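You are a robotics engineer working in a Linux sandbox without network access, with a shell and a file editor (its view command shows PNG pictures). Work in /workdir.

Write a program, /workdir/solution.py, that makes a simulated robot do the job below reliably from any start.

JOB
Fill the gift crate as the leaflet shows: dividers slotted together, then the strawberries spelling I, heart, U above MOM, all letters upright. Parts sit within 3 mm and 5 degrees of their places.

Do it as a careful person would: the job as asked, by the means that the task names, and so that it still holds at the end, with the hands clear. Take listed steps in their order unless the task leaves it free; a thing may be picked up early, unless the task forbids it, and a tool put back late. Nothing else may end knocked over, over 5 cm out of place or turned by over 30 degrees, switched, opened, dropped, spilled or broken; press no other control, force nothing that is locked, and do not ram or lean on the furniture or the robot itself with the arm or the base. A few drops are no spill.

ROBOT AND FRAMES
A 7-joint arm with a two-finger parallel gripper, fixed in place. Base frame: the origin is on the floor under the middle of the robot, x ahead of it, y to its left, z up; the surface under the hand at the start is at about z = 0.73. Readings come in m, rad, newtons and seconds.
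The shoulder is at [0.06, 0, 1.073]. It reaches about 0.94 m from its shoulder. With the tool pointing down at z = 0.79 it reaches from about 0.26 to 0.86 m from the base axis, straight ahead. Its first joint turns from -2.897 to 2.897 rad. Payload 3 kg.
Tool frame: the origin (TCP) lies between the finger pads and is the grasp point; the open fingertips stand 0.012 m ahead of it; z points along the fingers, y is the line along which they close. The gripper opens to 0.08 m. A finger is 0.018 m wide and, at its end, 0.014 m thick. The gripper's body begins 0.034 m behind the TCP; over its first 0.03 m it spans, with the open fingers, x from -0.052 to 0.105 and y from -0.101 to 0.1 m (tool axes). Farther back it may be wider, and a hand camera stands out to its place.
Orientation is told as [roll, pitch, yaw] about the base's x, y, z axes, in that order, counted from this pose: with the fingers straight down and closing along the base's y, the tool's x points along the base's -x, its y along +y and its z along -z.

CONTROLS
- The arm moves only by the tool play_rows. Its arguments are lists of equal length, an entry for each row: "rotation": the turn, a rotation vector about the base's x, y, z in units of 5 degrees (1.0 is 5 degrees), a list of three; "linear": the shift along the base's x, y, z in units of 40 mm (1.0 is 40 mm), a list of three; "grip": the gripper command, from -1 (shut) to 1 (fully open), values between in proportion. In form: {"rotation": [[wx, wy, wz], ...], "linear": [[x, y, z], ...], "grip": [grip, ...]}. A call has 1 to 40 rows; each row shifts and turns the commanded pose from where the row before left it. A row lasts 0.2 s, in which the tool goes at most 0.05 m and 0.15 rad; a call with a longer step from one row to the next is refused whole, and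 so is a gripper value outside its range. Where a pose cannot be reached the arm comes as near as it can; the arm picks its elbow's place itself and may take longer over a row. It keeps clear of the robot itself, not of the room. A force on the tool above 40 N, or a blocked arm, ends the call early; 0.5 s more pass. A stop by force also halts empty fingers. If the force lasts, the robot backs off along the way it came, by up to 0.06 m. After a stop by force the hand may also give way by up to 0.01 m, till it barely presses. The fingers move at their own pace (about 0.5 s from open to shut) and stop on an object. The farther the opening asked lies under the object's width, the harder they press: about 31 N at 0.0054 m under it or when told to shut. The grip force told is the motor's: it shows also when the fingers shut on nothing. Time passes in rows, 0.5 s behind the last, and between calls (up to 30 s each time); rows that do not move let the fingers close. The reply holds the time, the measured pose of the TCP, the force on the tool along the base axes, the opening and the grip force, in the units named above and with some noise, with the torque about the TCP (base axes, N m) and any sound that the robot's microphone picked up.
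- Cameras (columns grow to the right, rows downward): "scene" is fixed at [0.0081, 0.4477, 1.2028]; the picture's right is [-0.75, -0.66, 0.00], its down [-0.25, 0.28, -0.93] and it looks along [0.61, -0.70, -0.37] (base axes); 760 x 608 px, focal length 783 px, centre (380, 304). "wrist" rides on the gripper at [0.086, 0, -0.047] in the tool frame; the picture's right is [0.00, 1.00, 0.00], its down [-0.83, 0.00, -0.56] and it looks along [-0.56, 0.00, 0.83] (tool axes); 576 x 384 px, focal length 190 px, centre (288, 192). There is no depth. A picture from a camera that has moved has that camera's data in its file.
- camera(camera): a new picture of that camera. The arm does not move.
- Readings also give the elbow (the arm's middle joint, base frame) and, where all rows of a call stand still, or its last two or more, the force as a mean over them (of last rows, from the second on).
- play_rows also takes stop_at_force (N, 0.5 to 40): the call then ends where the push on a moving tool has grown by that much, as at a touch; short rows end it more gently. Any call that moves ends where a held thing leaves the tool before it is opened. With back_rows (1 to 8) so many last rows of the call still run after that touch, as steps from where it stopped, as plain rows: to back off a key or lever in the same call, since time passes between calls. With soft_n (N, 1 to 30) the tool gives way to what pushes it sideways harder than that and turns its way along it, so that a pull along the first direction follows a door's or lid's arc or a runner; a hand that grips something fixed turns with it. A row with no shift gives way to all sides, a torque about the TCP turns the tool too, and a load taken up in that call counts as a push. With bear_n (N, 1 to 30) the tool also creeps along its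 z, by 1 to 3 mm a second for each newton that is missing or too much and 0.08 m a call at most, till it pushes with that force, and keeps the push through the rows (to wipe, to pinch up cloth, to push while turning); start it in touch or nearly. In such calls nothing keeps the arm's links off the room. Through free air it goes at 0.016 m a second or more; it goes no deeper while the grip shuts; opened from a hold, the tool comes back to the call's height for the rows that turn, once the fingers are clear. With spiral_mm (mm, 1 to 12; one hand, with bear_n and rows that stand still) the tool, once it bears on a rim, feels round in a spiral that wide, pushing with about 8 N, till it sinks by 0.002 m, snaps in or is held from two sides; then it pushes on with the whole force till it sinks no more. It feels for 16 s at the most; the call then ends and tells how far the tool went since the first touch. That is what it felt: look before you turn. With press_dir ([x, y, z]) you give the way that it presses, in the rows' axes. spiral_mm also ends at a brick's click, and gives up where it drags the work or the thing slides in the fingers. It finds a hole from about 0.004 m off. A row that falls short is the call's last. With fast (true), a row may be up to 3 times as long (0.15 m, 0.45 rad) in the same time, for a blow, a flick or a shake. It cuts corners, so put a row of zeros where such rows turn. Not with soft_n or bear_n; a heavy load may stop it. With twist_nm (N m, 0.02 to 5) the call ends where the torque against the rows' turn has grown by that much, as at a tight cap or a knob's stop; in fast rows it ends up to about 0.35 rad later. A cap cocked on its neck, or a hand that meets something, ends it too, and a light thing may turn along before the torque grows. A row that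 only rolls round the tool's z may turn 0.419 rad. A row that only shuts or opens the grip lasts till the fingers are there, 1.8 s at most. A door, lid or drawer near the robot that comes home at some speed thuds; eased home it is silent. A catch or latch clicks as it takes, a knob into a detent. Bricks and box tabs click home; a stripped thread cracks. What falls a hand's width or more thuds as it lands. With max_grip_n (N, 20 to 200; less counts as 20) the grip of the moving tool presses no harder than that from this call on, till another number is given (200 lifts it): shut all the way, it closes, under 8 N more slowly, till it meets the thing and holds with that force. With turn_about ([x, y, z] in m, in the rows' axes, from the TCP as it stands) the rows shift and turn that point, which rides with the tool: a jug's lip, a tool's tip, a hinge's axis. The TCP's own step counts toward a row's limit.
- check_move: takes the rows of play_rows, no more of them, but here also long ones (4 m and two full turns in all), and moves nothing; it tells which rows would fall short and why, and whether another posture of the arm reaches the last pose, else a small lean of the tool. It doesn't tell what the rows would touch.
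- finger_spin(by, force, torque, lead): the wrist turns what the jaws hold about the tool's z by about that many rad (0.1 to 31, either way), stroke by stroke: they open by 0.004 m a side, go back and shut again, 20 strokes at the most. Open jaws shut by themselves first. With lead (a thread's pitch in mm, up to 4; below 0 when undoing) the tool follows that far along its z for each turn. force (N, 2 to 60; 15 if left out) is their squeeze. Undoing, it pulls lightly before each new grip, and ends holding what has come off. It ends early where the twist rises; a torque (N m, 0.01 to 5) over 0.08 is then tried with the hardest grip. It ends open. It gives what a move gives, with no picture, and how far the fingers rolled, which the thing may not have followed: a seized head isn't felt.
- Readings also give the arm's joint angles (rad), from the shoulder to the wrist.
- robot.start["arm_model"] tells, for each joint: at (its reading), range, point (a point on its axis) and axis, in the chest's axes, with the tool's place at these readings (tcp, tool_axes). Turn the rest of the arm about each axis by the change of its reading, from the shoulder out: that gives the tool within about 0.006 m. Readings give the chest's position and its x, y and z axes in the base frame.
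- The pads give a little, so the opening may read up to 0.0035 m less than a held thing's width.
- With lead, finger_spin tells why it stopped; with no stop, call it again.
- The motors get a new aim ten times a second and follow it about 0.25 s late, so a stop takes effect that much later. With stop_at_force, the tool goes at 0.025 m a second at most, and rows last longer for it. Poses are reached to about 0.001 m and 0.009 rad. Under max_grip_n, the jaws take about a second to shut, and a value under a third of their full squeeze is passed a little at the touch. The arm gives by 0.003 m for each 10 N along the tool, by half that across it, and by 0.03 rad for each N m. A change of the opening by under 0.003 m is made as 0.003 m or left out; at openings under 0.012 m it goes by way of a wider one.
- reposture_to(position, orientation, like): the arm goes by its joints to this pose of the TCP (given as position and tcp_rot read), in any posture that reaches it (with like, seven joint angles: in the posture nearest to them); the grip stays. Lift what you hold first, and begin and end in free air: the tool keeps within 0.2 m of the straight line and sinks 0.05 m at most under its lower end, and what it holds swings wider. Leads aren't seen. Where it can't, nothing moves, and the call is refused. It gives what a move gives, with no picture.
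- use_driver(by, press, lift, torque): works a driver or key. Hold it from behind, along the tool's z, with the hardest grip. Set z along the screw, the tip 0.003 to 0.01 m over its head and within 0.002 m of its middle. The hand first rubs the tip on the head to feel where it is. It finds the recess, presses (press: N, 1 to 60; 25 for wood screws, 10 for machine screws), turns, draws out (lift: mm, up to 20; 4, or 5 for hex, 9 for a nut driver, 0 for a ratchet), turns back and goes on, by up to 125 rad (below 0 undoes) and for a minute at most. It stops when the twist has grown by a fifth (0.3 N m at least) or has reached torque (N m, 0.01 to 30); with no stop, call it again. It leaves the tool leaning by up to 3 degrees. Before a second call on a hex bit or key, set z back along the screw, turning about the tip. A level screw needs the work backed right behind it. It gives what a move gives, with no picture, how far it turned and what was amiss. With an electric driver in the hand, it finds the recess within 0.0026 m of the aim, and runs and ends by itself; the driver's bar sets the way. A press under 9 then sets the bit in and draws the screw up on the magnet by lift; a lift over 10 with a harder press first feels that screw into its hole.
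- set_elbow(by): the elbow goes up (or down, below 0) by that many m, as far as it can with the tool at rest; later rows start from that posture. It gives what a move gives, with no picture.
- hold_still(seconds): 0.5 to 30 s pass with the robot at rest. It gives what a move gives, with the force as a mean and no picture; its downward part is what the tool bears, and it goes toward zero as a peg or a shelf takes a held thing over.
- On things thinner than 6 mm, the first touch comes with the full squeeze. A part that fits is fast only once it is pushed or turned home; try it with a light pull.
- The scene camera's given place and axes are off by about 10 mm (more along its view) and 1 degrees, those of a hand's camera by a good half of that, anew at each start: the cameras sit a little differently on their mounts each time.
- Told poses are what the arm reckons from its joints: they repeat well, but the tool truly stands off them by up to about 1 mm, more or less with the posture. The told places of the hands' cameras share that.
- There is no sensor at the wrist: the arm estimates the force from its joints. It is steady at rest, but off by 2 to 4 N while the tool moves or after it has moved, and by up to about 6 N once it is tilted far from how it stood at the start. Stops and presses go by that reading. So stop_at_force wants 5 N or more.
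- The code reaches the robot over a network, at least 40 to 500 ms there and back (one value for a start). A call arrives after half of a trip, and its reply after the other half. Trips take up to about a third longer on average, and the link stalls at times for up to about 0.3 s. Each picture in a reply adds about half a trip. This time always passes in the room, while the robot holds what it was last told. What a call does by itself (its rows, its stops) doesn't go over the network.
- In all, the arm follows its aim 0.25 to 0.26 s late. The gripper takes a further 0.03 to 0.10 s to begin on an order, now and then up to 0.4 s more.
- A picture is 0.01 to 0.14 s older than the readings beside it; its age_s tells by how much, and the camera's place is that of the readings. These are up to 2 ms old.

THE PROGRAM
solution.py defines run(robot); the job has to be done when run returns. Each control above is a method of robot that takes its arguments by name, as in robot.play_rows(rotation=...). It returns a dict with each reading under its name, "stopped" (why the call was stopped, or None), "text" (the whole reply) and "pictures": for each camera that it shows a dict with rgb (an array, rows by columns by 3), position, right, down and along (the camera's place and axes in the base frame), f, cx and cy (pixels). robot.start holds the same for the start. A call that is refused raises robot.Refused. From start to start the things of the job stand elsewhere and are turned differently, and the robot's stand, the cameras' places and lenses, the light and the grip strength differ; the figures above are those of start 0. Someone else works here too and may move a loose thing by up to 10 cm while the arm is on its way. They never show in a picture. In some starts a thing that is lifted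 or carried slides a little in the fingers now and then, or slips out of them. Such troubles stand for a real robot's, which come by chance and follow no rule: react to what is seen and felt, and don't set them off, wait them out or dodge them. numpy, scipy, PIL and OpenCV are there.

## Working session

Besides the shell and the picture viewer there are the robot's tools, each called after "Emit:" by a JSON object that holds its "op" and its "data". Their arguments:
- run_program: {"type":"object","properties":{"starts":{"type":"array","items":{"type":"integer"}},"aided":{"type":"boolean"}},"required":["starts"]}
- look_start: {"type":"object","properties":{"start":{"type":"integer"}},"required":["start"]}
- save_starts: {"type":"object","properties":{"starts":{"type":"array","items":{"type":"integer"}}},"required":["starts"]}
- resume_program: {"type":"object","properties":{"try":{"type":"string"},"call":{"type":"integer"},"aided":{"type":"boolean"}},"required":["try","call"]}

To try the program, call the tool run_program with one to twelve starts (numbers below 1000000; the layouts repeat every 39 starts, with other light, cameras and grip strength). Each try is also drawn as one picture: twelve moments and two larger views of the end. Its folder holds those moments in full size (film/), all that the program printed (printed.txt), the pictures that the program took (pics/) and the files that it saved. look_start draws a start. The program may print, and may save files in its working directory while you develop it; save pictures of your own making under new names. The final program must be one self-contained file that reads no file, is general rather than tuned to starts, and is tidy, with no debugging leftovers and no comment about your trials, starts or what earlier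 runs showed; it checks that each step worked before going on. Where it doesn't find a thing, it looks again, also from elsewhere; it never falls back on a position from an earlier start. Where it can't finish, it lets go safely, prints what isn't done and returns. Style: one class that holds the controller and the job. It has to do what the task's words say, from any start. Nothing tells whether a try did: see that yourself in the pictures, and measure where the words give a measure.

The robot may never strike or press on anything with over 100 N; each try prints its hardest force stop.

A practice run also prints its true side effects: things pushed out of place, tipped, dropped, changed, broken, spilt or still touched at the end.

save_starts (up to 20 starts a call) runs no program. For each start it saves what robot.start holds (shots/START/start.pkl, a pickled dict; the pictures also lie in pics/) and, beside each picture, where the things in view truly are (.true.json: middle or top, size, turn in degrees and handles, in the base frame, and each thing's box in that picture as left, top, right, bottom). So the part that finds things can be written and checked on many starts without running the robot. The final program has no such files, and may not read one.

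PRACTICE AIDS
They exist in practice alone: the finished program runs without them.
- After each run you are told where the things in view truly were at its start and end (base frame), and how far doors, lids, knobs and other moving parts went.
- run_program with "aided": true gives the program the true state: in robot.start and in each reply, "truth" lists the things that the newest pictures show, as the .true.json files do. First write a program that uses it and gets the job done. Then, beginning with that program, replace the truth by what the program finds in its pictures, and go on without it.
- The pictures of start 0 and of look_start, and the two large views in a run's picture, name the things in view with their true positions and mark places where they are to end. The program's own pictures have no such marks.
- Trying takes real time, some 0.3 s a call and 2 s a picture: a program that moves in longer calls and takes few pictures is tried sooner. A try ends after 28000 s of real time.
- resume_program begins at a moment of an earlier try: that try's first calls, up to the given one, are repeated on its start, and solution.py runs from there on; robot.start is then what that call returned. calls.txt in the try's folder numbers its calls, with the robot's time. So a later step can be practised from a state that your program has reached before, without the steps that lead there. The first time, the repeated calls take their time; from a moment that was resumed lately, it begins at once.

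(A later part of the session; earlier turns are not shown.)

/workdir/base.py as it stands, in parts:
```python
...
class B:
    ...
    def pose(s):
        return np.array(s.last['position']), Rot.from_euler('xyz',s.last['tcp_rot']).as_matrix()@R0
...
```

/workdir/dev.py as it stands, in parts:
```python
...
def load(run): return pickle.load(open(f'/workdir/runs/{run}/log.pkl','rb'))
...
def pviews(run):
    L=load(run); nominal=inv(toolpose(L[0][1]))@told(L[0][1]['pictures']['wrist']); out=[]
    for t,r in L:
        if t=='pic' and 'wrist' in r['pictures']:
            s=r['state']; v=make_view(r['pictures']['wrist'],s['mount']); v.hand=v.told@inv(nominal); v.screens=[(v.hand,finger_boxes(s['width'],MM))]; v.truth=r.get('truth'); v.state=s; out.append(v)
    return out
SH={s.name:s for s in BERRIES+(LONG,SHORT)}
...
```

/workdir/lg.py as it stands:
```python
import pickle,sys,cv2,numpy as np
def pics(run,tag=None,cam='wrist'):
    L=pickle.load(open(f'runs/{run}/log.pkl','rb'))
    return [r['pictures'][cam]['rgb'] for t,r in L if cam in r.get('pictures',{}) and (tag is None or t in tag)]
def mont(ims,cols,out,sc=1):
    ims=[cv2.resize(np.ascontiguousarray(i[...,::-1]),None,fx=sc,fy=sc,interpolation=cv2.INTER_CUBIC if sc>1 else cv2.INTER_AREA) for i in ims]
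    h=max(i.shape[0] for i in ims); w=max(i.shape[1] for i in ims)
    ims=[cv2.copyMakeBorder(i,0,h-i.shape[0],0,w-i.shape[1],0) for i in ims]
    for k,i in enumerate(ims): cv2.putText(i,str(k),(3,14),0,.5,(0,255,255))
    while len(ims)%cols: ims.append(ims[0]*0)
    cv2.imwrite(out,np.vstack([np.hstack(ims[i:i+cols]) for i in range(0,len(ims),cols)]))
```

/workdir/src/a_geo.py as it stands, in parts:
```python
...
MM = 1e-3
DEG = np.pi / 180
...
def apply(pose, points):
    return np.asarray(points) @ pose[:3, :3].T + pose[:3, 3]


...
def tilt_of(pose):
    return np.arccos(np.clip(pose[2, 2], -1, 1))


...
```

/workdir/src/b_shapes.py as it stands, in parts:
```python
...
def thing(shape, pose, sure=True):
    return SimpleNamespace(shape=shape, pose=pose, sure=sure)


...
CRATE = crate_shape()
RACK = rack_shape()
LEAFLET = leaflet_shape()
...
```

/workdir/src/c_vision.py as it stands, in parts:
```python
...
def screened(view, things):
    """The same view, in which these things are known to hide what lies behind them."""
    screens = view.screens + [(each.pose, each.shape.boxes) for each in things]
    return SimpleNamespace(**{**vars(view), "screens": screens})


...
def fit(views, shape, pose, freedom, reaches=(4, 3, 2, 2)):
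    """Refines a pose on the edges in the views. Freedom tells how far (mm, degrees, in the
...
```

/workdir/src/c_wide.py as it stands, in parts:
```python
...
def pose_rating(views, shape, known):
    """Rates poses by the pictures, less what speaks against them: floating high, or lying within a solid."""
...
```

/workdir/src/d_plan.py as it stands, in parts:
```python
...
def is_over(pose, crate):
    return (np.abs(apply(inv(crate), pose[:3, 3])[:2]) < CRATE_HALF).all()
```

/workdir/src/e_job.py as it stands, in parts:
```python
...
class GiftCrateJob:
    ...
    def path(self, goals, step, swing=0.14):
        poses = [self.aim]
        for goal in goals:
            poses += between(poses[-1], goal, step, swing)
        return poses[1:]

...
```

```bash
cd /workdir && cat src/d_plan.py; cat meas.py; cat tr.sh; cat mkres.py; cat exp/go.py; ls runs | tail -30
```

```text
# ---------------------------------------------------------------- what the arm can do

PLACES = [SimpleNamespace(shape=shape, within=level(x * MM, y * MM, CRATE_FLOOR, yaw * DEG))
          for shape, x, y, yaw in (
              (LONG, 0, 0, 0), (SHORT, -28, 0, 90), (SHORT, 28, 0, 90),
              (BERRY_I, -56, 34, 0), (BERRY_HEART, 0, 34, 0), (BERRY_U, 56, 34, 0),
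              (BERRY_M, -56, -34, 0), (BERRY_O, 0, -34, 0), (BERRY_M, 56, -34, 0))]
EMPTY_PASS_Z = TABLE_Z + 76 * MM
LADEN_PASS_Z = TABLE_Z + 51 * MM
HOVER = 48 * MM
OPEN = 80 * MM
GRIP_LIMIT = 130
ROUNDS = 22
RELEASE_LEANS = np.array([turn(y=pitch * DEG) @ turn(x=roll * DEG)
                          for pitch in range(-35, 66, 5) for roll in range(-15, 16, 5)])

# How the fingers raise a divider that lies on the rim. Each step gives, in mm, the first pad's place from the
# divider's foot, the opening, and the height over the rim of the ledges behind the pads.
SCOOP = ((-6, 36, -3), (-2, 20, -3), (-2, 20, 9), (-2, 16, 12), (-2, 12, 15), (-2, 7, 16), (-2, 7, 28))


def wrist_turn(hand):
    """The hand's yaw as the last joint has to make it."""
    return wrap(yaw_of(hand) - azimuth(hand[:3, 3]) - 45 * DEG) + 45 * DEG


def wrist_strain(hand):
    return abs(wrist_turn(hand) - 45 * DEG)


def reachable(hand):
    """Whether the arm, with its elbow up, can hold the hand so, and without folding its wrist over."""
    axis = hand[:3, 2]
    flange = hand[:3, 3] + 0.207 * axis
    forearm = outward(flange)
    for _ in range(3):
        ahead = unit(forearm - axis * (forearm @ axis))
        wrist = flange - 0.088 * ahead
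        span = norm(wrist - SHOULDER)
        opening = np.arccos(min(1, (span ** 2 + FOREARM ** 2 - UPPER_ARM ** 2) / (2 * span * FOREARM)))
        dip = np.arcsin((SHOULDER - wrist)[2] / span) + opening + 12 * DEG
        forearm = np.cos(dip) * outward(wrist) - [0, 0, np.sin(dip)]
    unfolded = axis @ (np.sin(dip) * outward(wrist) + [0, 0, np.cos(dip)]) > 0.1 or tilt_of(hand) < 10 * DEG
    last_joint = wrap(np.arctan2(-ahead @ hand[:3, 1], ahead @ hand[:3, 0]) - 45 * DEG)
    return bool(0.27 < span < UPPER_ARM + FOREARM - 6 * MM and unfolded
                and max(abs(last_joint), wrist_strain(hand)) < 155 * DEG - tilt_of(hand) / 4)


def between(start, goal, step, swing):
    """Poses from start to goal, a row apart, that turn the way round which the wrist can go."""
    ends = []
    for hand in (start, goal):
        lean = to_twist(hand @ level(0, 0, 0, -yaw_of(hand)))[3:]
        ends.append(np.r_[hand[:3, 3], lean, azimuth(hand[:3, 3]) + wrist_turn(hand)])
    span = ends[1] - ends[0]
    count = int(max(norm(span[:3]) / step, (norm(span[3:6]) + abs(span[6])) / swing)) + 1
    return [frame(turn(*each[3:6]) @ turn(z=each[6]), each[:3]) for each in np.linspace(*ends, count + 1)[1:]]


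def outward(point):
    return np.array([np.cos(azimuth(point)), np.sin(azimuth(point)), 0])


def pulled_in(hand, by):
    return frame(None, -by * outward(hand[:3, 3])) @ hand


def within_reach(hand, nearest=0.31):
    distance = norm(hand[:2, 3] - SHOULDER[:2])
    return pulled_in(hand, distance - np.clip(distance, nearest, 0.785))


def backed(hand, by=HOVER):
    return hand @ level(0, 0, by)


def clearance(hand, opening, things, approach=0.0):
    """The least gap between the hand and any of the things, also over this much of its straight approach."""
    boxes = hand_boxes(opening) + [[0, 0, 0], [0, 0, approach]]
    return min([1] + [gap_to_boxes(apply(inv(hand) @ other.pose, other.shape.solid), boxes)
                      for other in things if apart(other.pose, hand) < 0.5])


def roomiest(hands, opening, things):
    return max(hands, key=lambda hand: reachable(hand) - 0.01 * wrist_strain(hand)
               + 100 * min(clearance(hand, opening, things), 5 * MM))


def way_out(view, part, others, tried):
    """The level shift that takes a part onto bare table and away from the known things, unlike those tried.
    A divider that doesn't lie flat is only drawn lengthwise."""
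    outline, green = apply(part.pose, part.shape.solid), greenness(view).astype(np.float32)
    edges = [apply(other.pose, other.shape.solid if other.shape is LEAFLET else other.shape.points) for other in others]
    edges = cKDTree(np.vstack(edges)[:, :2])

    def room(shift):
        swept = np.vstack([outline + share * shift for share in (0.3, 0.7, 1.1, 1.5)])
        bare = sample(green, project(view, apply(inv(view.pose), swept * [1, 1, 0] + [0, 0, TABLE_Z]))).mean()
        return (bare + np.minimum(edges.query(swept[:, :2])[0] / (25 * MM), 1).mean() - 2 * shift @ outward(outline[0])
                - 0.5 * sum(norm(shift - each) < 20 * MM for each in tried))

    if is_divider(part.shape) and np.ptp(outline[:, 2]) > 7 * MM:
        return max((side * 35 * MM * unit(part.pose[:3, 0] * [1, 1, 0]) for side in (1, -1)), key=room)
    return max(oval((35 * MM, 35 * MM), 0, 16), key=room)


def headroom(hand, opening, things):
    """How far the hand may sink before it is too near the table, the crate's floor or the rack's."""
    corners = apply(hand, corners_of(hand_boxes(opening)))
    floor = np.full(corners.shape[:2], TABLE_Z)
    for other in things:
        if other.shape is CRATE or other.shape is RACK:
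            size = other.shape.plate[1]
            floor[(np.abs(apply(inv(other.pose), corners)[..., :2]) < size[:2] + 2 * MM).all(2)] = TABLE_Z + size[2]
    floor[:-3] += 1.5 * MM
    floor[-3:] += 4 * MM
    return (corners[..., 2] - floor).min()


def hold(cost, hand, opening, kind, spare=0.0, shut=0.0):
    """A way to grip a part. Spare is how much higher than the hand's given pose it still works; shut is the
    opening that the fingers close to."""
    return SimpleNamespace(cost=cost + wrist_strain(hand) / 2, hand=hand, opening=opening, kind=kind,
                           spare=spare, shut=shut)


def grips_across(part):
    """Grips of a berry's egg from above its letter: deep or shallow, upright or leaning."""
    base = part.pose if tilt_of(part.pose) > 8 * DEG else level(*part.pose[:3, 3], yaw_of(part.pose))
    for pitch, roll, yaw in product(range(-30, 31, 5), range(-20, 21, 5), (90, -90)):
        centred = base @ frame(turn(y=roll * DEG) @ turn(x=pitch * DEG) @ turn(z=yaw * DEG),
                               (0, BERRY_WIDEST, BERRY_AXIS))
        deepest = 4.5 - 0.11 * abs(pitch) - 0.17 * abs(roll)
        lean = np.hypot(pitch, 1.3 * roll) + 25 * (abs(roll) > 5 or abs(pitch) > 20) + 2 * (yaw < 0)
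        for cost, depth, opening in ((0, deepest, 50), (4, deepest, 43), (12, min(deepest, -1), 43), (20, -5.5, 43)):
            yield hold(lean + cost, backed(centred, FINGERTIP - depth * MM), opening * MM, "across")


def tilt_left(up):
    """The tilts that a held berry has at each of the RELEASE_LEANS, given its up in the hand's frame."""
    return np.arccos(np.clip(RELEASE_LEANS[:, 2] @ up, -1, 1))


def pinches(part):
    """Grips of a fallen berry wherever two sides of it face each other, best where the hand can then right it.
    The fingers close only a little past its width, so that they sweep nothing along if it gets away."""
    middle = middle_of(part)
    cloud = (apply(part.pose, part.shape.hull) - middle) / MM
    aside, tip = np.array(list(product((-7, 0, 7), (-12, -8, -4, 0, 3, 6, 9, 12)))).T[..., None]
    for pitch, roll, yaw in product(range(-30, 61, 10), (-15, 0, 15), range(0, 360, 10)):
        rotation = turn(z=yaw * DEG) @ turn(y=pitch * DEG) @ turn(x=roll * DEG)
        local = cloud @ rotation
        x, y, z = local.T
        path = (np.abs(x - aside) < 8) & (z > tip + 1)
        touches = []
        for side in (-1, 1):
            reach = np.where(path, side * y, -99)
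            share = np.exp((reach - reach.max(1, keepdims=True)) / 0.7)
            touches.append(share @ local / share.sum(1, keepdims=True))
        span, centre = touches[1] - touches[0], (touches[1] + touches[0]) / 2
        skew = np.hypot(span[:, 0], span[:, 2]) / np.maximum(span[:, 1], 1)
        slope = 1 - span[:, 1] / np.ptp(y)
        left = tilt_left(part.pose[:3, 2] @ rotation).min() / DEG
        costs = (15 + 0.1 * np.hypot(pitch, 2 * roll) + np.clip(0.7 * (left - 15), 0, 35) + 150 * (slope + skew ** 2)
                 + 1.5 * np.clip(tip[:, 0] + 5 - centre[:, 2], 0, 5) + 0.5 * np.abs(aside[:, 0] - centre[:, 0]))
        for k in np.flatnonzero((slope < 0.25) & (skew < 0.45) & (centre[:, 2] < tip[:, 0] + 14)):
            hand = frame(rotation, middle) @ level(aside[k, 0] * MM, centre[k, 1] * MM, FINGERTIP + tip[k, 0] * MM)
            yield hold(costs[k], hand, (span[k, 1] + 12) * MM, "pinch", shut=(span[k, 1] - 13) * MM)


def spots_along(shape):
    """Where along a divider it may be gripped, each with its cost: best where the fingers fit into the crate."""
    best, end = 17 if shape is SHORT else -3, shape.length / MM / 2 - 3
    for along in [best, *np.linspace(-end, end, 17)]:
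        yield 0.15 * abs(along - best) + 25 * (not fingers_fit(shape, along * MM)), along * MM


def fingers_fit(shape, along):
    return abs(along) < 65 * MM if shape is LONG else 14 * MM < abs(along) < 52 * MM


def divider_grips(part):
    """Grips by the faces of a divider that stands or leans, by the edges of one that lies, and the scoop."""
    length_way, up = part.pose[:3, 0], part.pose[:3, 2]
    for flip in (1, -1):
        across = unit(np.cross((0, 0, 1), flip * length_way))
        line = frame(np.c_[flip * length_way, across, np.cross(flip * length_way, across)], middle_of(part))
        slope, roll = np.arcsin(line[2, 0]), np.arctan2(-up @ across, up @ line[:3, 2])
        standing = abs(np.cos(roll)) > 0.64
        lean = wrap(2 * roll + (0 if standing else np.pi)) / 2
        pitches = {0, round(slope / DEG / 3) * 3}
        for (cost, along), share, pitch in product(spots_along(part.shape), (0, 0.5, 1), pitches):
            rolled = np.clip(share * lean, -22 * DEG, 22 * DEG)
            rotation = turn(y=pitch * DEG) @ turn(x=rolled)
            cost += 0.5 * abs(lean - rolled) / DEG + 0.1 * abs(rolled) / DEG + 0.3 * abs(pitch)
            if standing:
                hand = line @ frame(rotation, (along, *turn(x=lean)[1:, 2] * 6 * MM))
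                yield hold(cost, backed(hand, 6 * MM), 22 * MM, "faces")
                yield hold(cost + 8, backed(hand, 9 * MM), 14 * MM, "faces")
            else:
                hand = line @ frame(rotation, (along, 0, 0))
                yield hold(cost + 30, backed(hand, FINGERTIP - 6 * MM), 36 * MM, "edges", 6.5 * MM)
                yield hold(cost + 36, backed(hand, FINGERTIP - 6 * MM), 30 * MM, "edges", 6.5 * MM)
                yield hold(cost + 42, backed(hand, FINGERTIP - 1.5 * MM), 30 * MM, "edges", 2 * MM)
        on_rim = abs(line[2, 3] - TABLE_Z - CRATE_HEIGHT - 2 * MM) < 3 * MM
        if on_rim and not standing and abs(slope) < 3 * DEG and abs(lean) < 10 * DEG:
            for cost, along in spots_along(part.shape):
                under = level(*line[:2, 3], TABLE_Z + CRATE_HEIGHT, np.arctan2(line[1, 0], line[0, 0]))
                scoop = hold(cost, under @ level(along, 0, -9 * MM), SCOOP[0][1] * MM, "scoop")
                scoop.side = np.sign(up @ across)
                yield scoop


def grips(part):
    if is_divider(part.shape):
        return list(divider_grips(part))
    tilt = tilt_of(part.pose)
    return [*(grips_across(part) if tilt < 40 * DEG else ()), *(pinches(part) if tilt > 8 * DEG else ())]


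def misplacement(part, target):
    """How far a part's middle lies from where the target has it, and by how much it is turned. The ends of a
    divider are hidden in their slots, where it can't lie much off lengthwise."""
    shift, flips = apply(inv(target), middle_of(part)) - part.shape.middle, (0,)
    if is_divider(part.shape):
        shift[0], flips = max(0, abs(shift[0]) - 5 * MM), (0, np.pi)
    return norm(shift), min(swing_between(target @ level(0, 0, 0, flip), part.pose) for flip in flips)


def divider_feet(part, target):
    """Where the two ends of a divider's foot are in its target's frame."""
    return apply(inv(target) @ part.pose, [(side * part.shape.length / 2, 0, 0) for side in (-1, 1)])


def is_nearly_home(part, target):
    """Whether a berry stands upright in its cell, or a divider in its slots."""
    if not is_divider(part.shape):
        return tilt_of(part.pose) < 8 * DEG and apart(part.pose, target) < 16 * MM
    feet = divider_feet(part, target)
    return (tilt_of(part.pose) < 12 * DEG and abs(feet[:, 0].sum()) < 12 * MM
            and (np.abs(feet[:, 1]) < 3.5 * MM).all() and (feet[:, 2] < DIVIDER_HEIGHT - 5 * MM).all())


def is_over(pose, crate):
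    return (np.abs(apply(inv(crate), pose[:3, 3])[:2]) < CRATE_HALF).all()
# lines: start, then x y yaw (mm, deg) for crate, long, short, short, I, heart, U, M, O, M
import sys,numpy as np
for l in sys.stdin:
    v=[float(x) for x in l.split()]
    if not v: continue
    s=int(v[0]); P=np.array(v[1:]).reshape(10,3); c=P[0]; wr=lambda a,p=360:(a+p/2)%p-p/2
    yaw=c[2]+(180 if abs(wr(P[4,2]-c[2]))>90 else 0); a=np.radians(yaw); R=np.array([[np.cos(a),-np.sin(a)],[np.sin(a),np.cos(a)]])
    L=(P[1:,:2]-c[:2])@R
    want=np.array([[0,0],[28*np.sign(L[1,0]),0],[-28*np.sign(L[1,0]),0],[-56,35],[0,35],[56,35],[56*np.sign(L[6,0]),-33],[0,-33],[-56*np.sign(L[6,0]),-33]])
    d=np.linalg.norm(L-want,axis=1); t=np.abs(np.r_[wr(P[1,2]-yaw,180),wr(P[2:4,2]-yaw-90,180),wr(P[4:,2]-yaw)])
    print(s,'OK ' if d.max()<=3 and t.max()<=5 else 'BAD','max %.1f mm %.0f deg'%(d.max(),t.max()),' '.join('%.0f,%.0f'%tuple(x) for x in L-want))
#!/bin/bash
# tr.sh RUN FROM COUNT : condensed trace
python - "$@" <<'P'
import sys,re
run=sys.argv[1]; a=int(sys.argv[2]); n=int(sys.argv[3]); out=[]; pic=0; call=0
for l in open(f'/workdir/runs/{run}/trace.txt'):
    l=l.strip(); m=re.match(r'#(\d+)',l)
    if m: call=m[1]
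    if 'PIC' in l: pic=l.split()[-1]; continue
    if m and ('stopped' not in l and 'DEV' not in l and 'REACH' not in l or 'changed by' in l): continue
    if re.match(r'(look_around|= \(?view|feel|settle|examine|find_in|aim_at|let_go|take|locate_crate|see_table|back_off|= <|= True$|see_leaflet|= Noneleaf)',l): continue
    if l.startswith('see_crate') and 'True' in l and len(sys.argv)<5: continue
    if l.startswith('= ') and 'TRUTH' not in l and '<' in l: continue
    if l.startswith('!!') and out and out[-1].split(': ')[-1]==l[:150].split(': ')[-1]: continue
    l=re.sub(r'^(plan_grip|see_part|is_seated|see_held|see_crate)\(.*?\) = ',r'\1 ',l); l=re.sub(r'(\d)\.\d(?=[ >])',r'\1',l).replace(' divider','').replace('berry ','').replace('RuntimeError','')
    if l.startswith('see_berries') or l.startswith('see_div'): l=re.sub(r' y-?\d+ t\d+>','>',l).replace('(view) = None','')
    out.append(f'{call}/{pic} '+l[:150])
print(len(out)); print('\n'.join(out[a:a+n]))
P
# mkres.py RUN CALL EXP : solution.py that restores the job's state of that moment and runs exp/EXP.py
import sys,glob,pickle,numpy as np
run,call,exp=sys.argv[1],int(sys.argv[2]),sys.argv[3]
L=[r for t,r in pickle.load(open(f'runs/{run}/log.pkl','rb')) if t not in('find','start')]
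s=L[call-1]['state']
def lit(x):
    if isinstance(x,np.ndarray): return 'np.array(%r)'%x.tolist()
    if isinstance(x,dict): return '{'+','.join('%r:%s'%(k,lit(v)) for k,v in x.items())+'}'
    if isinstance(x,(list,tuple)): return '['+','.join(map(lit,x))+']'
    return repr(x if not isinstance(x,np.floating) else float(x))
src=''.join(open(f).read() for f in sorted(glob.glob('src/[a-z]_*.py')))+open('dbg.py').read()
src+='\n_S='+lit(s)+'''
_SH={s.name:s for s in BERRIES+(LONG,SHORT)}
def _restore(j):
    s=_S; j.mount=s['mount']; j.calibrated=True; j.crate=thing(CRATE,s['crate']); j.filled=set(s['filled'])
    j.rack=s['rack'] is not None and thing(RACK,s['rack']) or None; j.leaflet=s['leaflet'] is not None and thing(LEAFLET,s['leaflet']) or None
    j.loose=[thing(_SH[n],p) for n,p in s['loose']]; j.stray=s['stray'] and thing(_SH[s['stray'][0]],s['stray'][1])
    if s['held']: j.held=SimpleNamespace(shape=_SH[s['held'][0]],pose=s['held'][1],direct=True); j.opening=0.0
    else: j.opening=min(s['width'],.08)
_orig=GiftCrateJob.run
'''+open(f'exp/{exp}.py').read()+'''
def _run(j): _restore(j); experiment(j)
GiftCrateJob.run=_run
'''
open('solution.py','w').write(src); compile(src,'s','exec'); print('ok')
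def experiment(j):
    if not j.stray and not j.held and 'STRAY' in globals(): j.stray=STRAY(j)
    j.see_table() if not j.held else None
    _orig(j)
034_start140
034_start141
034_start142
034_start143
034_start144
034_start145
034_start146
034_start147
043_start1014
043_start1026
043_start1048
043_start1063
043_start1067
043_start1113
043_start1125
043_start1130
043_start1137
043_start1152
043_start1153
043_start144
044_start1001
044_start1002
044_start1003
044_start1004
044_start1005
044_start1006
044_start1007
044_start1008
044_start1009
044_start1010
```

```bash
cd /workdir && ls runs | cut -d_ -f1 | sort | uniq -c | tr '\n' ' '; echo; ls runs/*/log.pkl | wc -l; du -sh runs; df -h /workdir | tail -1; nproc; cat dev.py; cat t25.py; cat t27.py
```

```text
      1 003       1 004       1 005      10 006       1 007       1 008       1 009       4 010       1 011       1 012       1 013       1 014       1 015       1 016       8 017       4 018       4 019       4 020       1 021       1 022       1 023       1 024      10 025       1 026       5 027       6 028      10 029      12 030      12 031       1 032       1 033      12 034      12 043      10 044 
140
12G	runs
/dev/vda        252G   14G   68G  17% /
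2
import glob,pickle,json,time
for f in sorted(glob.glob('/workdir/src/[a-z]_*.py')): exec(compile(open(f).read(),f,'exec'))
from lg import mont
np.set_printoptions(suppress=True,linewidth=200)
def load(run): return pickle.load(open(f'/workdir/runs/{run}/log.pkl','rb'))
def told(p): return make_view(p).told
def toolpose(r): return frame(Rotation.from_euler('xyz',r['tcp_rot']).as_matrix(),r['position'])
def wviews(L,tags,mount=np.eye(4),margin=6*MM):
    nominal=inv(toolpose(L[0][1]))@told(L[0][1]['pictures']['wrist']); out=[]; w=.08
    for t,r in L:
        w=r.get('grip_width',w)
        if t in tags and 'wrist' in r.get('pictures',{}):
            v=make_view(r['pictures']['wrist'],mount); v.tool=v.told@inv(nominal); v.screens=[(v.tool,finger_boxes(w,margin))]; v.truth=r.get('truth'); v.w=w; out.append(v)
    return out
def tpose(t):
    T=level(*t['centre'][:2],t['foot_top_z'][0],t['yaw']*DEG)
    return T@level(0,-MM,0) if 'straw' in t['name'] else T
def draw(v,items,sc=2):
    im=cv2.resize(np.clip(255*(v.image/255)**.8,0,255).astype(np.uint8),None,fx=sc,fy=sc,interpolation=cv2.INTER_CUBIC)
    for shape,pose in items:
        m=match_edges(v,shape,pose,2)
        for q,n,o,w in zip(m.pixels,m.normals,m.offsets,m.weights):
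            q=(q-o*n+.5)*sc-.5; cv2.circle(im,(int(q[0]*8),int(q[1]*8)),6,(0,255,0) if w>.5 and abs(o)<.9 else (255,0,255),-1,cv2.LINE_AA,3)
    return im
RUNS=['006_start%d'%i for i in (1,2,7,9,12,14,16,21,29,33)]
NAMES={'white':BERRY_I,'red':BERRY_HEART,'pink':BERRY_U,'brown':BERRY_M,'beige':BERRY_O,'long':LONG,'short':SHORT}
NS=SimpleNamespace
U=np.array([MM,MM,MM,DEG,DEG,DEG])
def pviews(run):
    L=load(run); nominal=inv(toolpose(L[0][1]))@told(L[0][1]['pictures']['wrist']); out=[]
    for t,r in L:
        if t=='pic' and 'wrist' in r['pictures']:
            s=r['state']; v=make_view(r['pictures']['wrist'],s['mount']); v.hand=v.told@inv(nominal); v.screens=[(v.hand,finger_boxes(s['width'],MM))]; v.truth=r.get('truth'); v.state=s; out.append(v)
    return out
SH={s.name:s for s in BERRIES+(LONG,SHORT)}
def crop(v,items,pt,half=40,sc=6):
    c=project(v,apply(inv(v.pose),pt)); im=draw(v,items,sc); im=cv2.copyMakeBorder(im,*[half*sc]*4,0)
    x,y=((c+.5)*sc).astype(int)+half*sc; return im[max(y-half*sc,0):y+half*sc,max(x-half*sc,0):x+half*sc]
from dev import *
L=load('034_start144'); V=pviews('034_start144')
f=[r for t,r in L if t=='find' and r['pic']==37][0]
SH.update({'crate':CRATE,'rack':RACK,'leaflet':LEAFLET})
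known=[thing(SH[n],p) for n,p in f['known']]; print([(n,(p[:3,3]*1e3).round()) for n,p in f['known']])
views=V[34:37]; rating=pose_rating(views,BERRY_I,known); sv=[screened(v,known) for v in views]
r=fit(sv,BERRY_I,f['pose'],(4,4,4,12,12,12),(5,4,3,2,2)); print(r.quality,rating(r.pose[None]),[likeness(v,BERRY_I,r.pose) for v in sv])
from PIL import Image
Image.fromarray(np.hstack([crop(v,[(BERRY_I,r.pose)],r.pose[:3,3]+[0,0,.02],50,4) for v in sv])).save('v/a.png')
for v in sv:
    px=project(v,apply(inv(v.pose)@r.pose,BERRY_I.coat[BERRY_I.coat[:,2]>.03])); print(np.median(sample(v.chroma,px),0),np.median(sample(v.light,px)))
from dev import *
from multiprocessing import Pool
def one(s):
    S=pickle.load(open(f'shots/{s}/start.pkl','rb')); p=S['pictures']['wrist']; v=make_view(p)
    image=v.image; logs=np.log(cv2.GaussianBlur(image,(0,0),0.7)+10); ch=logs[...,::2]-logs[...,1:2]
    ref=(ch-v.chroma)[0,0]; l=(logs.mean(2)-v.light)[0,0]; g=greenness(v)>.9; g=cv2.erode(g.astype(np.uint8),np.ones((7,7)))>0
    noise=np.std((image-cv2.GaussianBlur(image,(0,0),2))[g])
    gr=image.mean(2); s1=norm(np.gradient(cv2.GaussianBlur(gr,(0,0),.5)),axis=0); s2=norm(np.gradient(cv2.GaussianBlur(gr,(0,0),2)),axis=0)
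    sharp=np.percentile(s1,99.5)/np.percentile(s2,99.5)
    T=json.load(open(f'shots/{s}/pics/000_wrist.true.json')); T=T if isinstance(T,list) else T['things']
    v.screens=[(toolpose(S),finger_boxes(.08,7*MM))]
    c=[t for t in T if t['name']=='gift crate']; wood=[np.nan]*2; q=np.nan
    if c:
        P=level(*c[0]['centre'][:2],.73,c[0]['yaw']*DEG); px=project(v,apply(inv(v.pose)@P,level_grid(.05,.01)+[0,0,.01])); wood=np.median(sample(v.chroma,px),0)
    f=find_crate(v,False); q=f.quality if f else 0
    return [s,*ref,l,noise,sharp,g.mean(),(image.max(2)>250).mean(),wood[0],wood[0]-wood[1],p['f'],q,np.percentile(v.light[g],5)]
with Pool(4) as P: R=np.array(P.map(one,range(1000,1160)))
np.save('survey.npy',R)
for k,n in enumerate('r b l noise sharp green sat woodr wood f q shadow'.split(),1):
    o=np.argsort(R[:,k]); o=o[~np.isnan(R[o,k])]; print(n,'med %.2f'%np.nanmedian(R[:,k]),'lo',' '.join('%d:%.2f'%(R[i,0],R[i,k]) for i in o[:4]),'hi',' '.join('%d:%.2f'%(R[i,0],R[i,k]) for i in o[-4:]))
print((R[:,11]<.7).mean())
```

```bash
cd /workdir && ./tr.sh 044_start1008 0 400 | sed -n 1,400p | grep -n "" | sed -n '40,150p' | cut -c1-170
```

```text
40:68/26 !! insert_divider: ('it slipped out of the fingers')
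41:68/26 search_for(short, [0.472, 0.413, 0.793])
42:74/29 see_dividers (short<435 518 737> q0.91)
43:80/32 is_seated False off 185.4mm 107.4deg rel [-11.8, 178.4, 4.3, 55.0]
44:80/32 plan_grip edges c40 o36 <438 388 747 y102 t7>
45:80/32 enclose(short<441 432 740 y97 t96> q0.87, <569 308 735 y42 t0>)
46:80/32 plan_grip edges c40 o36 <438 388 747 y102 t7>
47:82/33 see_part short<441 432 740 y97 t96> q0.87 TRUTH d[-0.1, 0.3, -0.3] tilt96 dyaw0
48:82/33 plan_grip edges c40 o36 <438 388 747 y102 t7>
49:85/33 = 0.0001
50:86/33 grip(short<441 432 740 y97 t96> q0.87, edges c40 o36 <438 388 747 y102 t7>)
51:88/33 lay_on_rim(1)
52:90/33 = -0.0001
53:98/36 = short<589 310 762 y42 t89> q0.93 TRUTH d[0.1, 0.0, 0.1] tilt90 dyaw-0
54:98/36 is_seated False off 18.0mm 89.7deg rel [15.6, -11.5, 26.5, 0.6]
55:98/36 plan_grip scoop c0 o36 <593 330 751 y42 t0>
56:98/36 enclose(short<589 310 762 y42 t89> q0.93, <569 308 735 y42 t0>)
57:98/36 plan_grip scoop c0 o36 <593 330 751 y42 t0>
58:100/37 see_part short<589 310 762 y42 t89> q0.93 TRUTH d[0.1, 0.0, 0.1] tilt90 dyaw-0
59:100/37 plan_grip scoop c0 o36 <593 330 751 y42 t0>
60:103/37 = 0.0000
61:103/37 grip(short<589 310 762 y42 t89> q0.93, scoop c0 o36 <593 330 751 y42 t0>)
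62:103/37 scoop(scoop c0 o36 <593 330 751 y42 t0>)
63:111/37 insert_divider(1)
64:113/38 see_held short<569 307 767 y42 t0> q0.87 inhand [-16.9, -0.3, -21.8, -0.0, 0.3, 0.1] TRUTH d[0.7, 0.9, -0.2] tilt1 dyaw0
65:115/38 = 0.0013
66:123/41 = short<569 308 736 y42 t0> q0.88 TRUTH d[-0.0, 0.5, 0.2] tilt0 dyaw0
67:123/41 is_seated True off 0.7mm 0.3deg rel [-0.3, 0.3, 0.5, -0.0]
68:123/41 fill(2)
69:123/41 is_seated False off 303.7mm 82.4deg rel [42.6, 301.4, 1.8, 97.6]
70:123/41 plan_grip faces c0 o22 <422 529 761 y139 t0>
71:123/41 enclose(short<435 518 737 y139 t0> q0.91, <607 267 735 y42 t0>)
72:123/41 plan_grip faces c0 o22 <422 529 761 y139 t0>
73:125/42 see_part short<436 518 738 y139 t0> q0.96 TRUTH d[0.3, -0.0, 0.0] tilt0 dyaw-0
74:125/42 plan_grip faces c0 o22 <423 530 762 y139 t0>
75:128/42 = -0.0002
76:128/42 grip(short<436 518 738 y139 t0> q0.91, faces c0 o22 <423 530 762 y139 t0>)
77:130/42 insert_divider(2)
78:132/43 see_held short<608 266 766 y42 t0> q0.88 inhand [-16.6, -0.4, -24.9, -0.3, 0.5, 0.1] TRUTH d[0.3, 0.0, -0.7] tilt1 dyaw-0
79:134/43 = 0.0009
80:142/46 = short<608 267 735 y42 t0> q0.86 TRUTH d[-0.3, -0.2, -0.1] tilt0 dyaw0
81:142/46 is_seated True off 0.5mm 0.1deg rel [-0.9, -0.4, 0.3, 0.0]
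82:142/46 fill(3)
83:142/46 search_for(I)
84:144/47 see_berries (U<782 264 731> q0.94, heart<719 223 731> q0.93, I<836 110 731> q0.91, O<890 170 730> q0.89, M<716 89 729> q0.88, M<834 217 733> q0.84)
85:146/48 see_berries (U<779 263 733> q0.99, M<832 216 734> q0.97, O<887 171 730> q0.96, heart<718 223 732> q0.96, I<833 110 732> q0.93, M<716 89 729> q0.88)
86:146/48 is_seated False off 352.6mm 20.6deg rel [351.9, 25.3, -2.6, 20.6]
87:146/48 plan_grip across c0 o50 <836 117 759 y62 t0>
88:146/48 enclose(I<833 110 732 y-27 t0> q0.93, <578 353 735 y-47 t0>)
89:146/48 plan_grip across c0 o50 <836 117 759 y62 t0>
90:148/49 see_part I<832 110 734 y-28 t1> q0.88 TRUTH d[-0.1, -0.8, 0.3] tilt0 dyaw-1
91:148/49 plan_grip across c0 o50 <836 117 761 y62 t0>
92:151/49 = 0.0006
93:151/49 grip(I<832 110 734 y-28 t1> q0.93, across c0 o50 <836 117 761 y62 t0>)
94:153/49 set_berry(3)
95:155/50 see_held I<578 355 779 y-47 t0> q0.76 inhand [-0.3, -6.4, -27.5, 1.4, 0.1, -0.1] TRUTH d[0.6, 0.8, -0.3] tilt2 dyaw-1
96:157/50 = 0.0002
97:165/53 = I<577 352 735 y-47 t0> q0.82 TRUTH d[0.1, -0.7, -0.5] tilt0 dyaw-1
98:165/53 is_seated True off 1.2mm 0.1deg rel [0.1, -1.2, 0.0, 0.1]
99:165/53 fill(4)
100:165/53 is_seated False off 135.9mm 118.4deg rel [135.3, 16.4, -2.7, 118.4]
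101:165/53 plan_grip across c1 o50 <711 225 759 y160 t0>
102:165/53 enclose(heart<718 223 732 y70 t1> q0.96, <615 312 735 y-47 t0>)
103:165/53 plan_grip across c1 o50 <711 225 759 y160 t0>
104:167/54 see_part heart<718 222 734 y70 t1> q0.81 TRUTH d[0.9, 0.1, 1.0] tilt0 dyaw-1
105:167/54 plan_grip across c1 o50 <711 225 761 y160 t0>
106:170/54 = 0.0004
107:170/54 grip(heart<718 222 734 y70 t1> q0.96, across c1 o50 <711 225 761 y160 t0>)
108:172/54 set_berry(4)
109:173/54 #173 t325 play_rows rows 17 -> [622.2, 317.9, 809.0] y42 w79 gf0 F[1.0, -1.0, 0.0] DEV DROP the held thing left the tool
110:174/54 !! aim_at: ('it slipped out of the fingers')
111:174/54 !! set_berry: ('it slipped out of the fingers')
112:174/54 search_for(heart, [0.616, 0.312, 0.799])
113:180/57 see_berries (U<783 264 730> q0.94, O<890 169 730> q0.88, M<835 216 732> q0.85, M<715 89 730> q0.83)
114:180/57 = heart<607 299 761 y-91 t115> q0.62 TRUTH d[-0.4, 0.1, 1.2] tilt116 dyaw7
115:186/60 = heart<606 299 761 y-97 t119> q0.60 TRUTH d[-0.2, 0.3, 0.3] tilt116 dyaw6
116:186/60 is_seated False off 10.7mm 125.2deg rel [3.5, -15.1, 25.9, -49.4]
117:186/60 plan_grip pinch c58 o63 <606 309 766 y-48 t18>
118:186/60 enclose(heart<606 299 761 y-97 t119> q0.60, <615 312 735 y-47 t0>)
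119:186/60 plan_grip pinch c58 o63 <606 309 766 y-48 t18>
120:188/61 see_part heart<606 299 761 y-97 t119> q0.60 TRUTH d[-0.2, 0.3, 0.3] tilt116 dyaw6
121:188/61 plan_grip pinch c58 o63 <606 309 766 y-48 t18>
122:191/61 = -0.0002
123:191/61 grip(heart<606 299 761 y-97 t119> q0.60, pinch c58 o63 <606 309 766 y-48 t18>)
124:193/61 park(4)
125:195/61 = -0.0003
126:203/64 search_for(heart, [0.501, 0.151, 0.768])
127:209/67 see_berries (O<894 172 730> q0.94, M<837 218 731> q0.91, U<787 267 730> q0.84, M<713 89 731> q0.83)
128:215/70 = heart<585 277 759 y-100 t109> q0.56 TRUTH d[-0.8, 0.9, -0.5] tilt108 dyaw20
129:215/70 is_seated False off 8.6mm 117.0deg rel [4.8, -18.1, 24.4, -49.7]
130:215/70 plan_grip pinch c62 o60 <590 293 775 y-80 t0>
131:215/70 enclose(heart<585 277 759 y-100 t109> q0.56, <596 292 735 y-51 t0>)
132:215/70 plan_grip pinch c62 o60 <590 293 775 y-80 t0>
133:217/71 see_part heart<585 277 759 y-100 t109> q0.56 TRUTH d[-0.8, 0.9, -0.5] tilt108 dyaw20
134:217/71 plan_grip pinch c62 o60 <590 293 775 y-80 t0>
135:220/71 = -0.0001
136:220/71 grip(heart<585 277 759 y-100 t109> q0.56, pinch c62 o60 <590 293 775 y-80 t0>)
137:222/71 #222 t462 play_rows rows 4 -> [590.0, 293.4, 784.0] y-79 w34 gf0 F[-0.0, -1.0, -0.0] stopped in row 3: the held thing left the tool; the commande
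138:223/71 !! take: ('it slipped out of the fingers')
139:224/71 search_for(heart, [0.588, 0.292, 0.763])
140:230/74 see_berries (U<785 264 730> q0.93, O<891 169 730> q0.88, M<836 216 732> q0.84, M<715 89 730> q0.77)
141:230/74 = heart<590 276 761 y-111 t114> q0.61 TRUTH d[-0.4, 0.4, 0.5] tilt113 dyaw5
142:236/77 = heart<589 276 762 y-121 t117> q0.58 TRUTH d[-0.5, -0.0, 0.4] tilt113 dyaw10
143:236/77 is_seated False off 5.9mm 129.7deg rel [2.6, -16.1, 26.7, -69.2]
144:236/77 plan_grip pinch c72 o60 <597 283 775 y-80 t0>
145:236/77 enclose(heart<589 276 762 y-121 t117> q0.58, <600 288 735 y-52 t0>)
146:236/77 plan_grip pinch c72 o60 <597 283 775 y-80 t0>
147:238/78 see_part heart<589 276 762 y-121 t117> q0.58 TRUTH d[-0.5, -0.0, 0.4] tilt113 dyaw10
148:238/78 plan_grip pinch c72 o60 <597 283 775 y-80 t0>
149:241/78 = 0.0001
150:241/78 grip(heart<589 276 762 y-121 t117> q0.58, pinch c72 o60 <597 283 775 y-80 t0>)
```

```bash
cd /workdir && awk '/^ *#188 /,/^ *#204 /' runs/044_start1008/trace.txt | cut -c1-190 | grep -v "^ *= " | head -50; ./tr.sh 044_start1008 150 120 | grep -v "plan_grip\|is_seated\|see_berries\|search_for\|= -\?0\.0\|enclose" | cut -c1-150
```

```text
        #188 PIC 61
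        see_part(view, berry heart<606.7 299.6 761.4 y-97.1 t119.2> q0.60) = berry heart<606.7 299.6 761.4 y-97.1 t119.2> q0.60 TRUTH d[-0.2, 0.3, 0.3] tilt116 dyaw6
        plan_grip(berry heart<606.7 299.6 761.4 y-97.1 t119.2> q0.60, <615.4 312.3 735.4 y-47.8 t0.1>) = pinch c58 o63 <606.7 309.4 766.0 y-48.7 t18.0>
        #189 t370 play_rows rows 2 -> [592.2, 306.9, 811.3] y-50.0 w64.8 gf0 F[-1.0, -2.0, 1.0]  
        #190 t372 play_rows rows 2 -> [597.8, 308.6, 794.3] y-50.0 w64.8 gf0 F[0.0, -1.0, -1.0]  
        feel(<606.7 309.4 766.0 y-48.7 t18.0>)
          #191 t374 play_rows rows 8 -> [606.4, 308.9, 765.7] y-50.1 w64.8 gf0 F[-2.0, -2.0, 1.0]  
      grip(berry heart<606.7 299.6 761.4 y-97.1 t119.2> q0.60, pinch c58 o63 <606.7 309.4 766.0 y-48.7 t18.0>)
        #192 t380 play_rows rows 2 -> [606.0, 309.1, 766.3] y-49.8 w50.3 gf18 F[-2.0, -2.0, 3.0]  
      #193 t382 play_rows rows 4 -> [606.4, 308.8, 777.3] y-49.9 w50.0 gf17 F[-0.0, -0.0, -2.0]  
    park(4)
      #194 t386 play_rows rows 16 -> [509.5, 139.3, 782.1] y-55.4 w39.6 gf0 F[-2.0, -3.0, 2.0]  
      feel(<510.0 140.0 767.3 y-55.5 t65.0>)
        #195 t387 play_rows rows 4 -> [509.4, 139.8, 766.9] y-56.0 w39.6 gf0 F[-2.0, -2.0, 2.0]  
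      let_go()
        #196 t388 play_rows rows 2 -> [509.3, 139.8, 766.8] y-56.0 w51.4 gf0 F[-2.0, -2.0, 2.0]  
        #197 t390 play_rows rows 5 -> [533.6, 103.8, 787.3] y-56.0 w51.4 gf0 F[-3.0, -2.0, 2.0]  
    examine(berry heart<503.2 136.4 759.4 y-47.9 t58.2>)
      look_around([0.501, 0.151, 0.768], 0.1100)
        #198 t393 play_rows rows 13 -> [501.4, 150.9, 840.3] y-61.0 w79.9 gf0 F[-0.0, -0.0, -0.0]  
        #199 PIC 62
        #200 t397 play_rows rows 14 -> [501.5, 150.6, 839.9] y23.8 w79.9 gf0 F[-0.0, -1.0, -0.0]  
        #201 PIC 63
        #202 t401 play_rows rows 14 -> [501.6, 150.6, 840.1] y108.9 w79.9 gf0 F[-1.0, -1.0, 0.0]  
        #203 PIC 64
      find_in((view, view, view), berry heart<503.2 136.4 759.4 y-47.9 t58.2>, 0.0300) = berry heart<530.3 155.5 752.3 y102.5 t56.7> q-0.06 TRUTH d[-52.8, -124.6, 9.3] tilt108 dyaw54
    search_for(berry heart, [0.501, 0.151, 0.768])
      look_around([0.501, 0.151, 0.768], 0.1700)
        #204 t404 play_rows rows 3 -> [501.0, 150.9, 900.1] y108.9 w79.9 gf0 F[-1.0, -1.0, -1.0]  
465
243/78 !! take: ('the fingers missed it')
250/81 = heart<591 280 760 y-118 t111> q0.54 TRUTH d[0.1, 0.5, -0.3] tilt107 dyaw11
250/81 drag(heart<591 280 760 y-118 t111> q0.54)
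262/85 = heart<592 277 760 y-107 t106> q0.53 TRUTH d[-0.6, 0.1, 0.7] tilt106 dyaw9
264/86 see_part heart<592 277 760 y-107 t106> q0.53 TRUTH d[-0.6, 0.1, 0.7] tilt106 dyaw9
267/86 !! take: ('the fingers met something on their way down')
274/89 = heart<592 277 761 y-112 t110> q0.58 TRUTH d[-0.5, 0.1, 0.3] tilt106 dyaw15
276/90 see_part heart<592 277 761 y-112 t110> q0.58 TRUTH d[-0.5, 0.1, 0.3] tilt106 dyaw15
279/90 grip(heart<592 277 761 y-112 t110> q0.58, pinch c82 o52 <607 290 773 y-160 t0>)
282/90 !! take: ('it slipped out of the fingers')
289/93 = heart<592 280 761 y-112 t114> q0.64 TRUTH d[-0.4, 1.1, 0.9] tilt111 dyaw7
295/96 = heart<591 280 761 y-122 t115> q0.55 TRUTH d[-0.4, 0.5, 0.6] tilt111 dyaw13
297/97 see_part heart<591 280 761 y-122 t115> q0.55 TRUTH d[-0.4, 0.5, 0.6] tilt111 dyaw13
300/97 grip(heart<591 280 761 y-122 t115> q0.55, pinch c73 o59 <601 297 776 y70 t30>)
302/97 !! grip: ('the fingers missed it')
302/97 !! take: ('the fingers missed it')
309/100 = heart<594 272 762 y-105 t120> q0.63 TRUTH d[-0.1, -0.7, 1.3] tilt116 dyaw9
311/101 see_part heart<594 272 762 y-105 t120> q0.63 TRUTH d[-0.1, -0.7, 1.3] tilt116 dyaw9
314/101 grip(heart<594 272 762 y-105 t120> q0.63, pinch c66 o63 <593 284 765 y128 t18>)
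316/101 park(4)
319/101 !! feel: ('it slipped out of the fingers')
319/101 !! park: ('it slipped out of the fingers')
326/104 = heart<446 156 756 y-57 t116> q0.69 TRUTH d[-0.1, -0.5, 1.0] tilt113 dyaw-4
334/108 see_part(view, heart<445 156 757 y-67 t119> q0.57)
334/108 !! take: ('it is no longer where it was')
364/123 = heart<457 166 770 y105 t136> q0.33 TRUTH d[12.5, 5.3, 9.7] tilt113 dyaw1
372/127 see_part(view, heart<446 156 757 y-67 t120> q0.57)
372/127 !! take: ('it is no longer where it was')
402/142 = heart<451 165 769 y88 t127> q0.33 TRUTH d[5.7, 5.9, 10.0] tilt113 dyaw34
410/146 see_part(view, heart<445 156 755 y-61 t115> q0.56)
410/146 !! take: ('it is no longer where it was')
419/150 see_part(view, heart<445 155 756 y-77 t119> q0.56)
419/150 !! take: ('it is no longer where it was')
428/154 see_part(view, heart<445 155 756 y-67 t117> q0.57)
428/154 !! take: ('it is no longer where it was')
437/158 see_part(view, heart<446 155 759 y-78 t125> q0.55)
437/158 !! take: ('it is no longer where it was')
467/173 = heart<654 209 742 y46 t56> q-0.05 TRUTH d[224.5, 24.9, 7.2] tilt113 dyaw-87
473/176 = heart<447 157 755 y-63 t108> q0.50 TRUTH d[1.1, 1.2, 2.3] tilt113 dyaw11
481/180 see_part(view, heart<445 155 755 y-57 t114> q0.56)
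481/180 !! take: ('it is no longer where it was')
```

```bash
cd /workdir && cat > t28.py <<'E'
from dev import *
from multiprocessing import Pool
import os
SH.update({'crate':CRATE,'rack':RACK,'leaflet':LEAFLET})
KEY={'berry I':'white','berry heart':'red','berry U':'pink','berry M':'brown','berry O':'beige'}
def one(run):
    L=load(run); out=[]
    F=[r for t,r in L if t=='find' and r['guess'][0] in KEY]
    if not F: return out
    try: V=pviews(run)
    except Exception as e: return out
    for f in F:
        views=V[f['pic']-3:f['pic']]; sh=SH[f['guess'][0]]
        T=[t for v in views[::-1] for t in (v.truth or []) if t['name'].startswith(KEY[sh.name])]
        if not views[0].truth: continue
        p=apply(f['pose'],[0,MM,19*MM]); d=min([norm(np.array(t['centre'])-p) for t in T]+[1])
        tt=min(T,key=lambda t:norm(np.array(t['centre'])-p))['tilt'] if T else -1
        if d<3*MM and tt<8: continue
        known=[thing(SH[n],q) for n,q in f['known']]
        rating=pose_rating(views,sh,known); sv=[screened(v,known) for v in views]
        r=fit(sv,sh,f['pose'],(1,1,1,2,2,2),(2,))
        out.append((run,f['pic'],sh.name,f['radius'],d*1e3,tt,tilt_of(f['pose'])/DEG,r.quality,float(rating(r.pose[None])[0]),bool(is_over(f['pose'],views[1].state['crate']))))
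    return out
runs=sorted(r for r in os.listdir('runs') if r[:3] in('025','027','028','029','030','034','043','044') and os.path.exists(f'runs/{r}/log.pkl'))
with Pool(2) as P: R=sum(P.map(one,runs,1),[])
pickle.dump(R,open('finds.pkl','wb')); print(len(R))
E
time python t28.py
python - <<'E'
import pickle,numpy as np
R=pickle.load(open('/workdir/finds.pkl','rb'))
for close in (1,0):
    print('close' if close else 'wide')
    S=[r for r in R if (r[3]<.05)==close]
    good=[r for r in S if r[4]<5]; bad=[r for r in S if r[4]>20]; mid=[r for r in S if 5<=r[4]<=20]
    print(len(good),len(mid),len(bad))
    f=lambda r:'%s/%d %s d%.0f t%d/%d e%.2f c%.2f %s'%(r[0][:3]+r[0][9:],r[1],r[2][6:],r[4],r[5],r[6],r[7],r[8],'in' if r[9] else '')
    print('worst good:',' | '.join(map(f,sorted(good,key=lambda r:.65*r[7]+.35*r[8])[:14])))
    print('best mid:',' | '.join(map(f,sorted(mid,key=lambda r:-(.65*r[7]+.35*r[8]))[:6])))
    print('best bad:',' | '.join(map(f,sorted(bad,key=lambda r:-(.65*r[7]+.35*r[8]))[:10])))
E
```

```text
Still running in the background as job /tmp/bash_jobs.1000/9aeb5e513e06 (pid 10486).
```

```bash
cd /workdir && cat /tmp/bash_jobs.1000/9aeb5e513e06/std*; ps aux --sort=-%cpu | head -5 | cut -c1-150; free -g
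```

```text
USER       PID %CPU %MEM    VSZ   RSS TTY      STAT START   TIME COMMAND
root        52  0.8  0.0      0     0 ?        S    04:36   4:55 [kswapd0]
               total        used        free      shared  buff/cache   available
Mem:               3           1           2           0           0           2
Swap:              0           0           0
```

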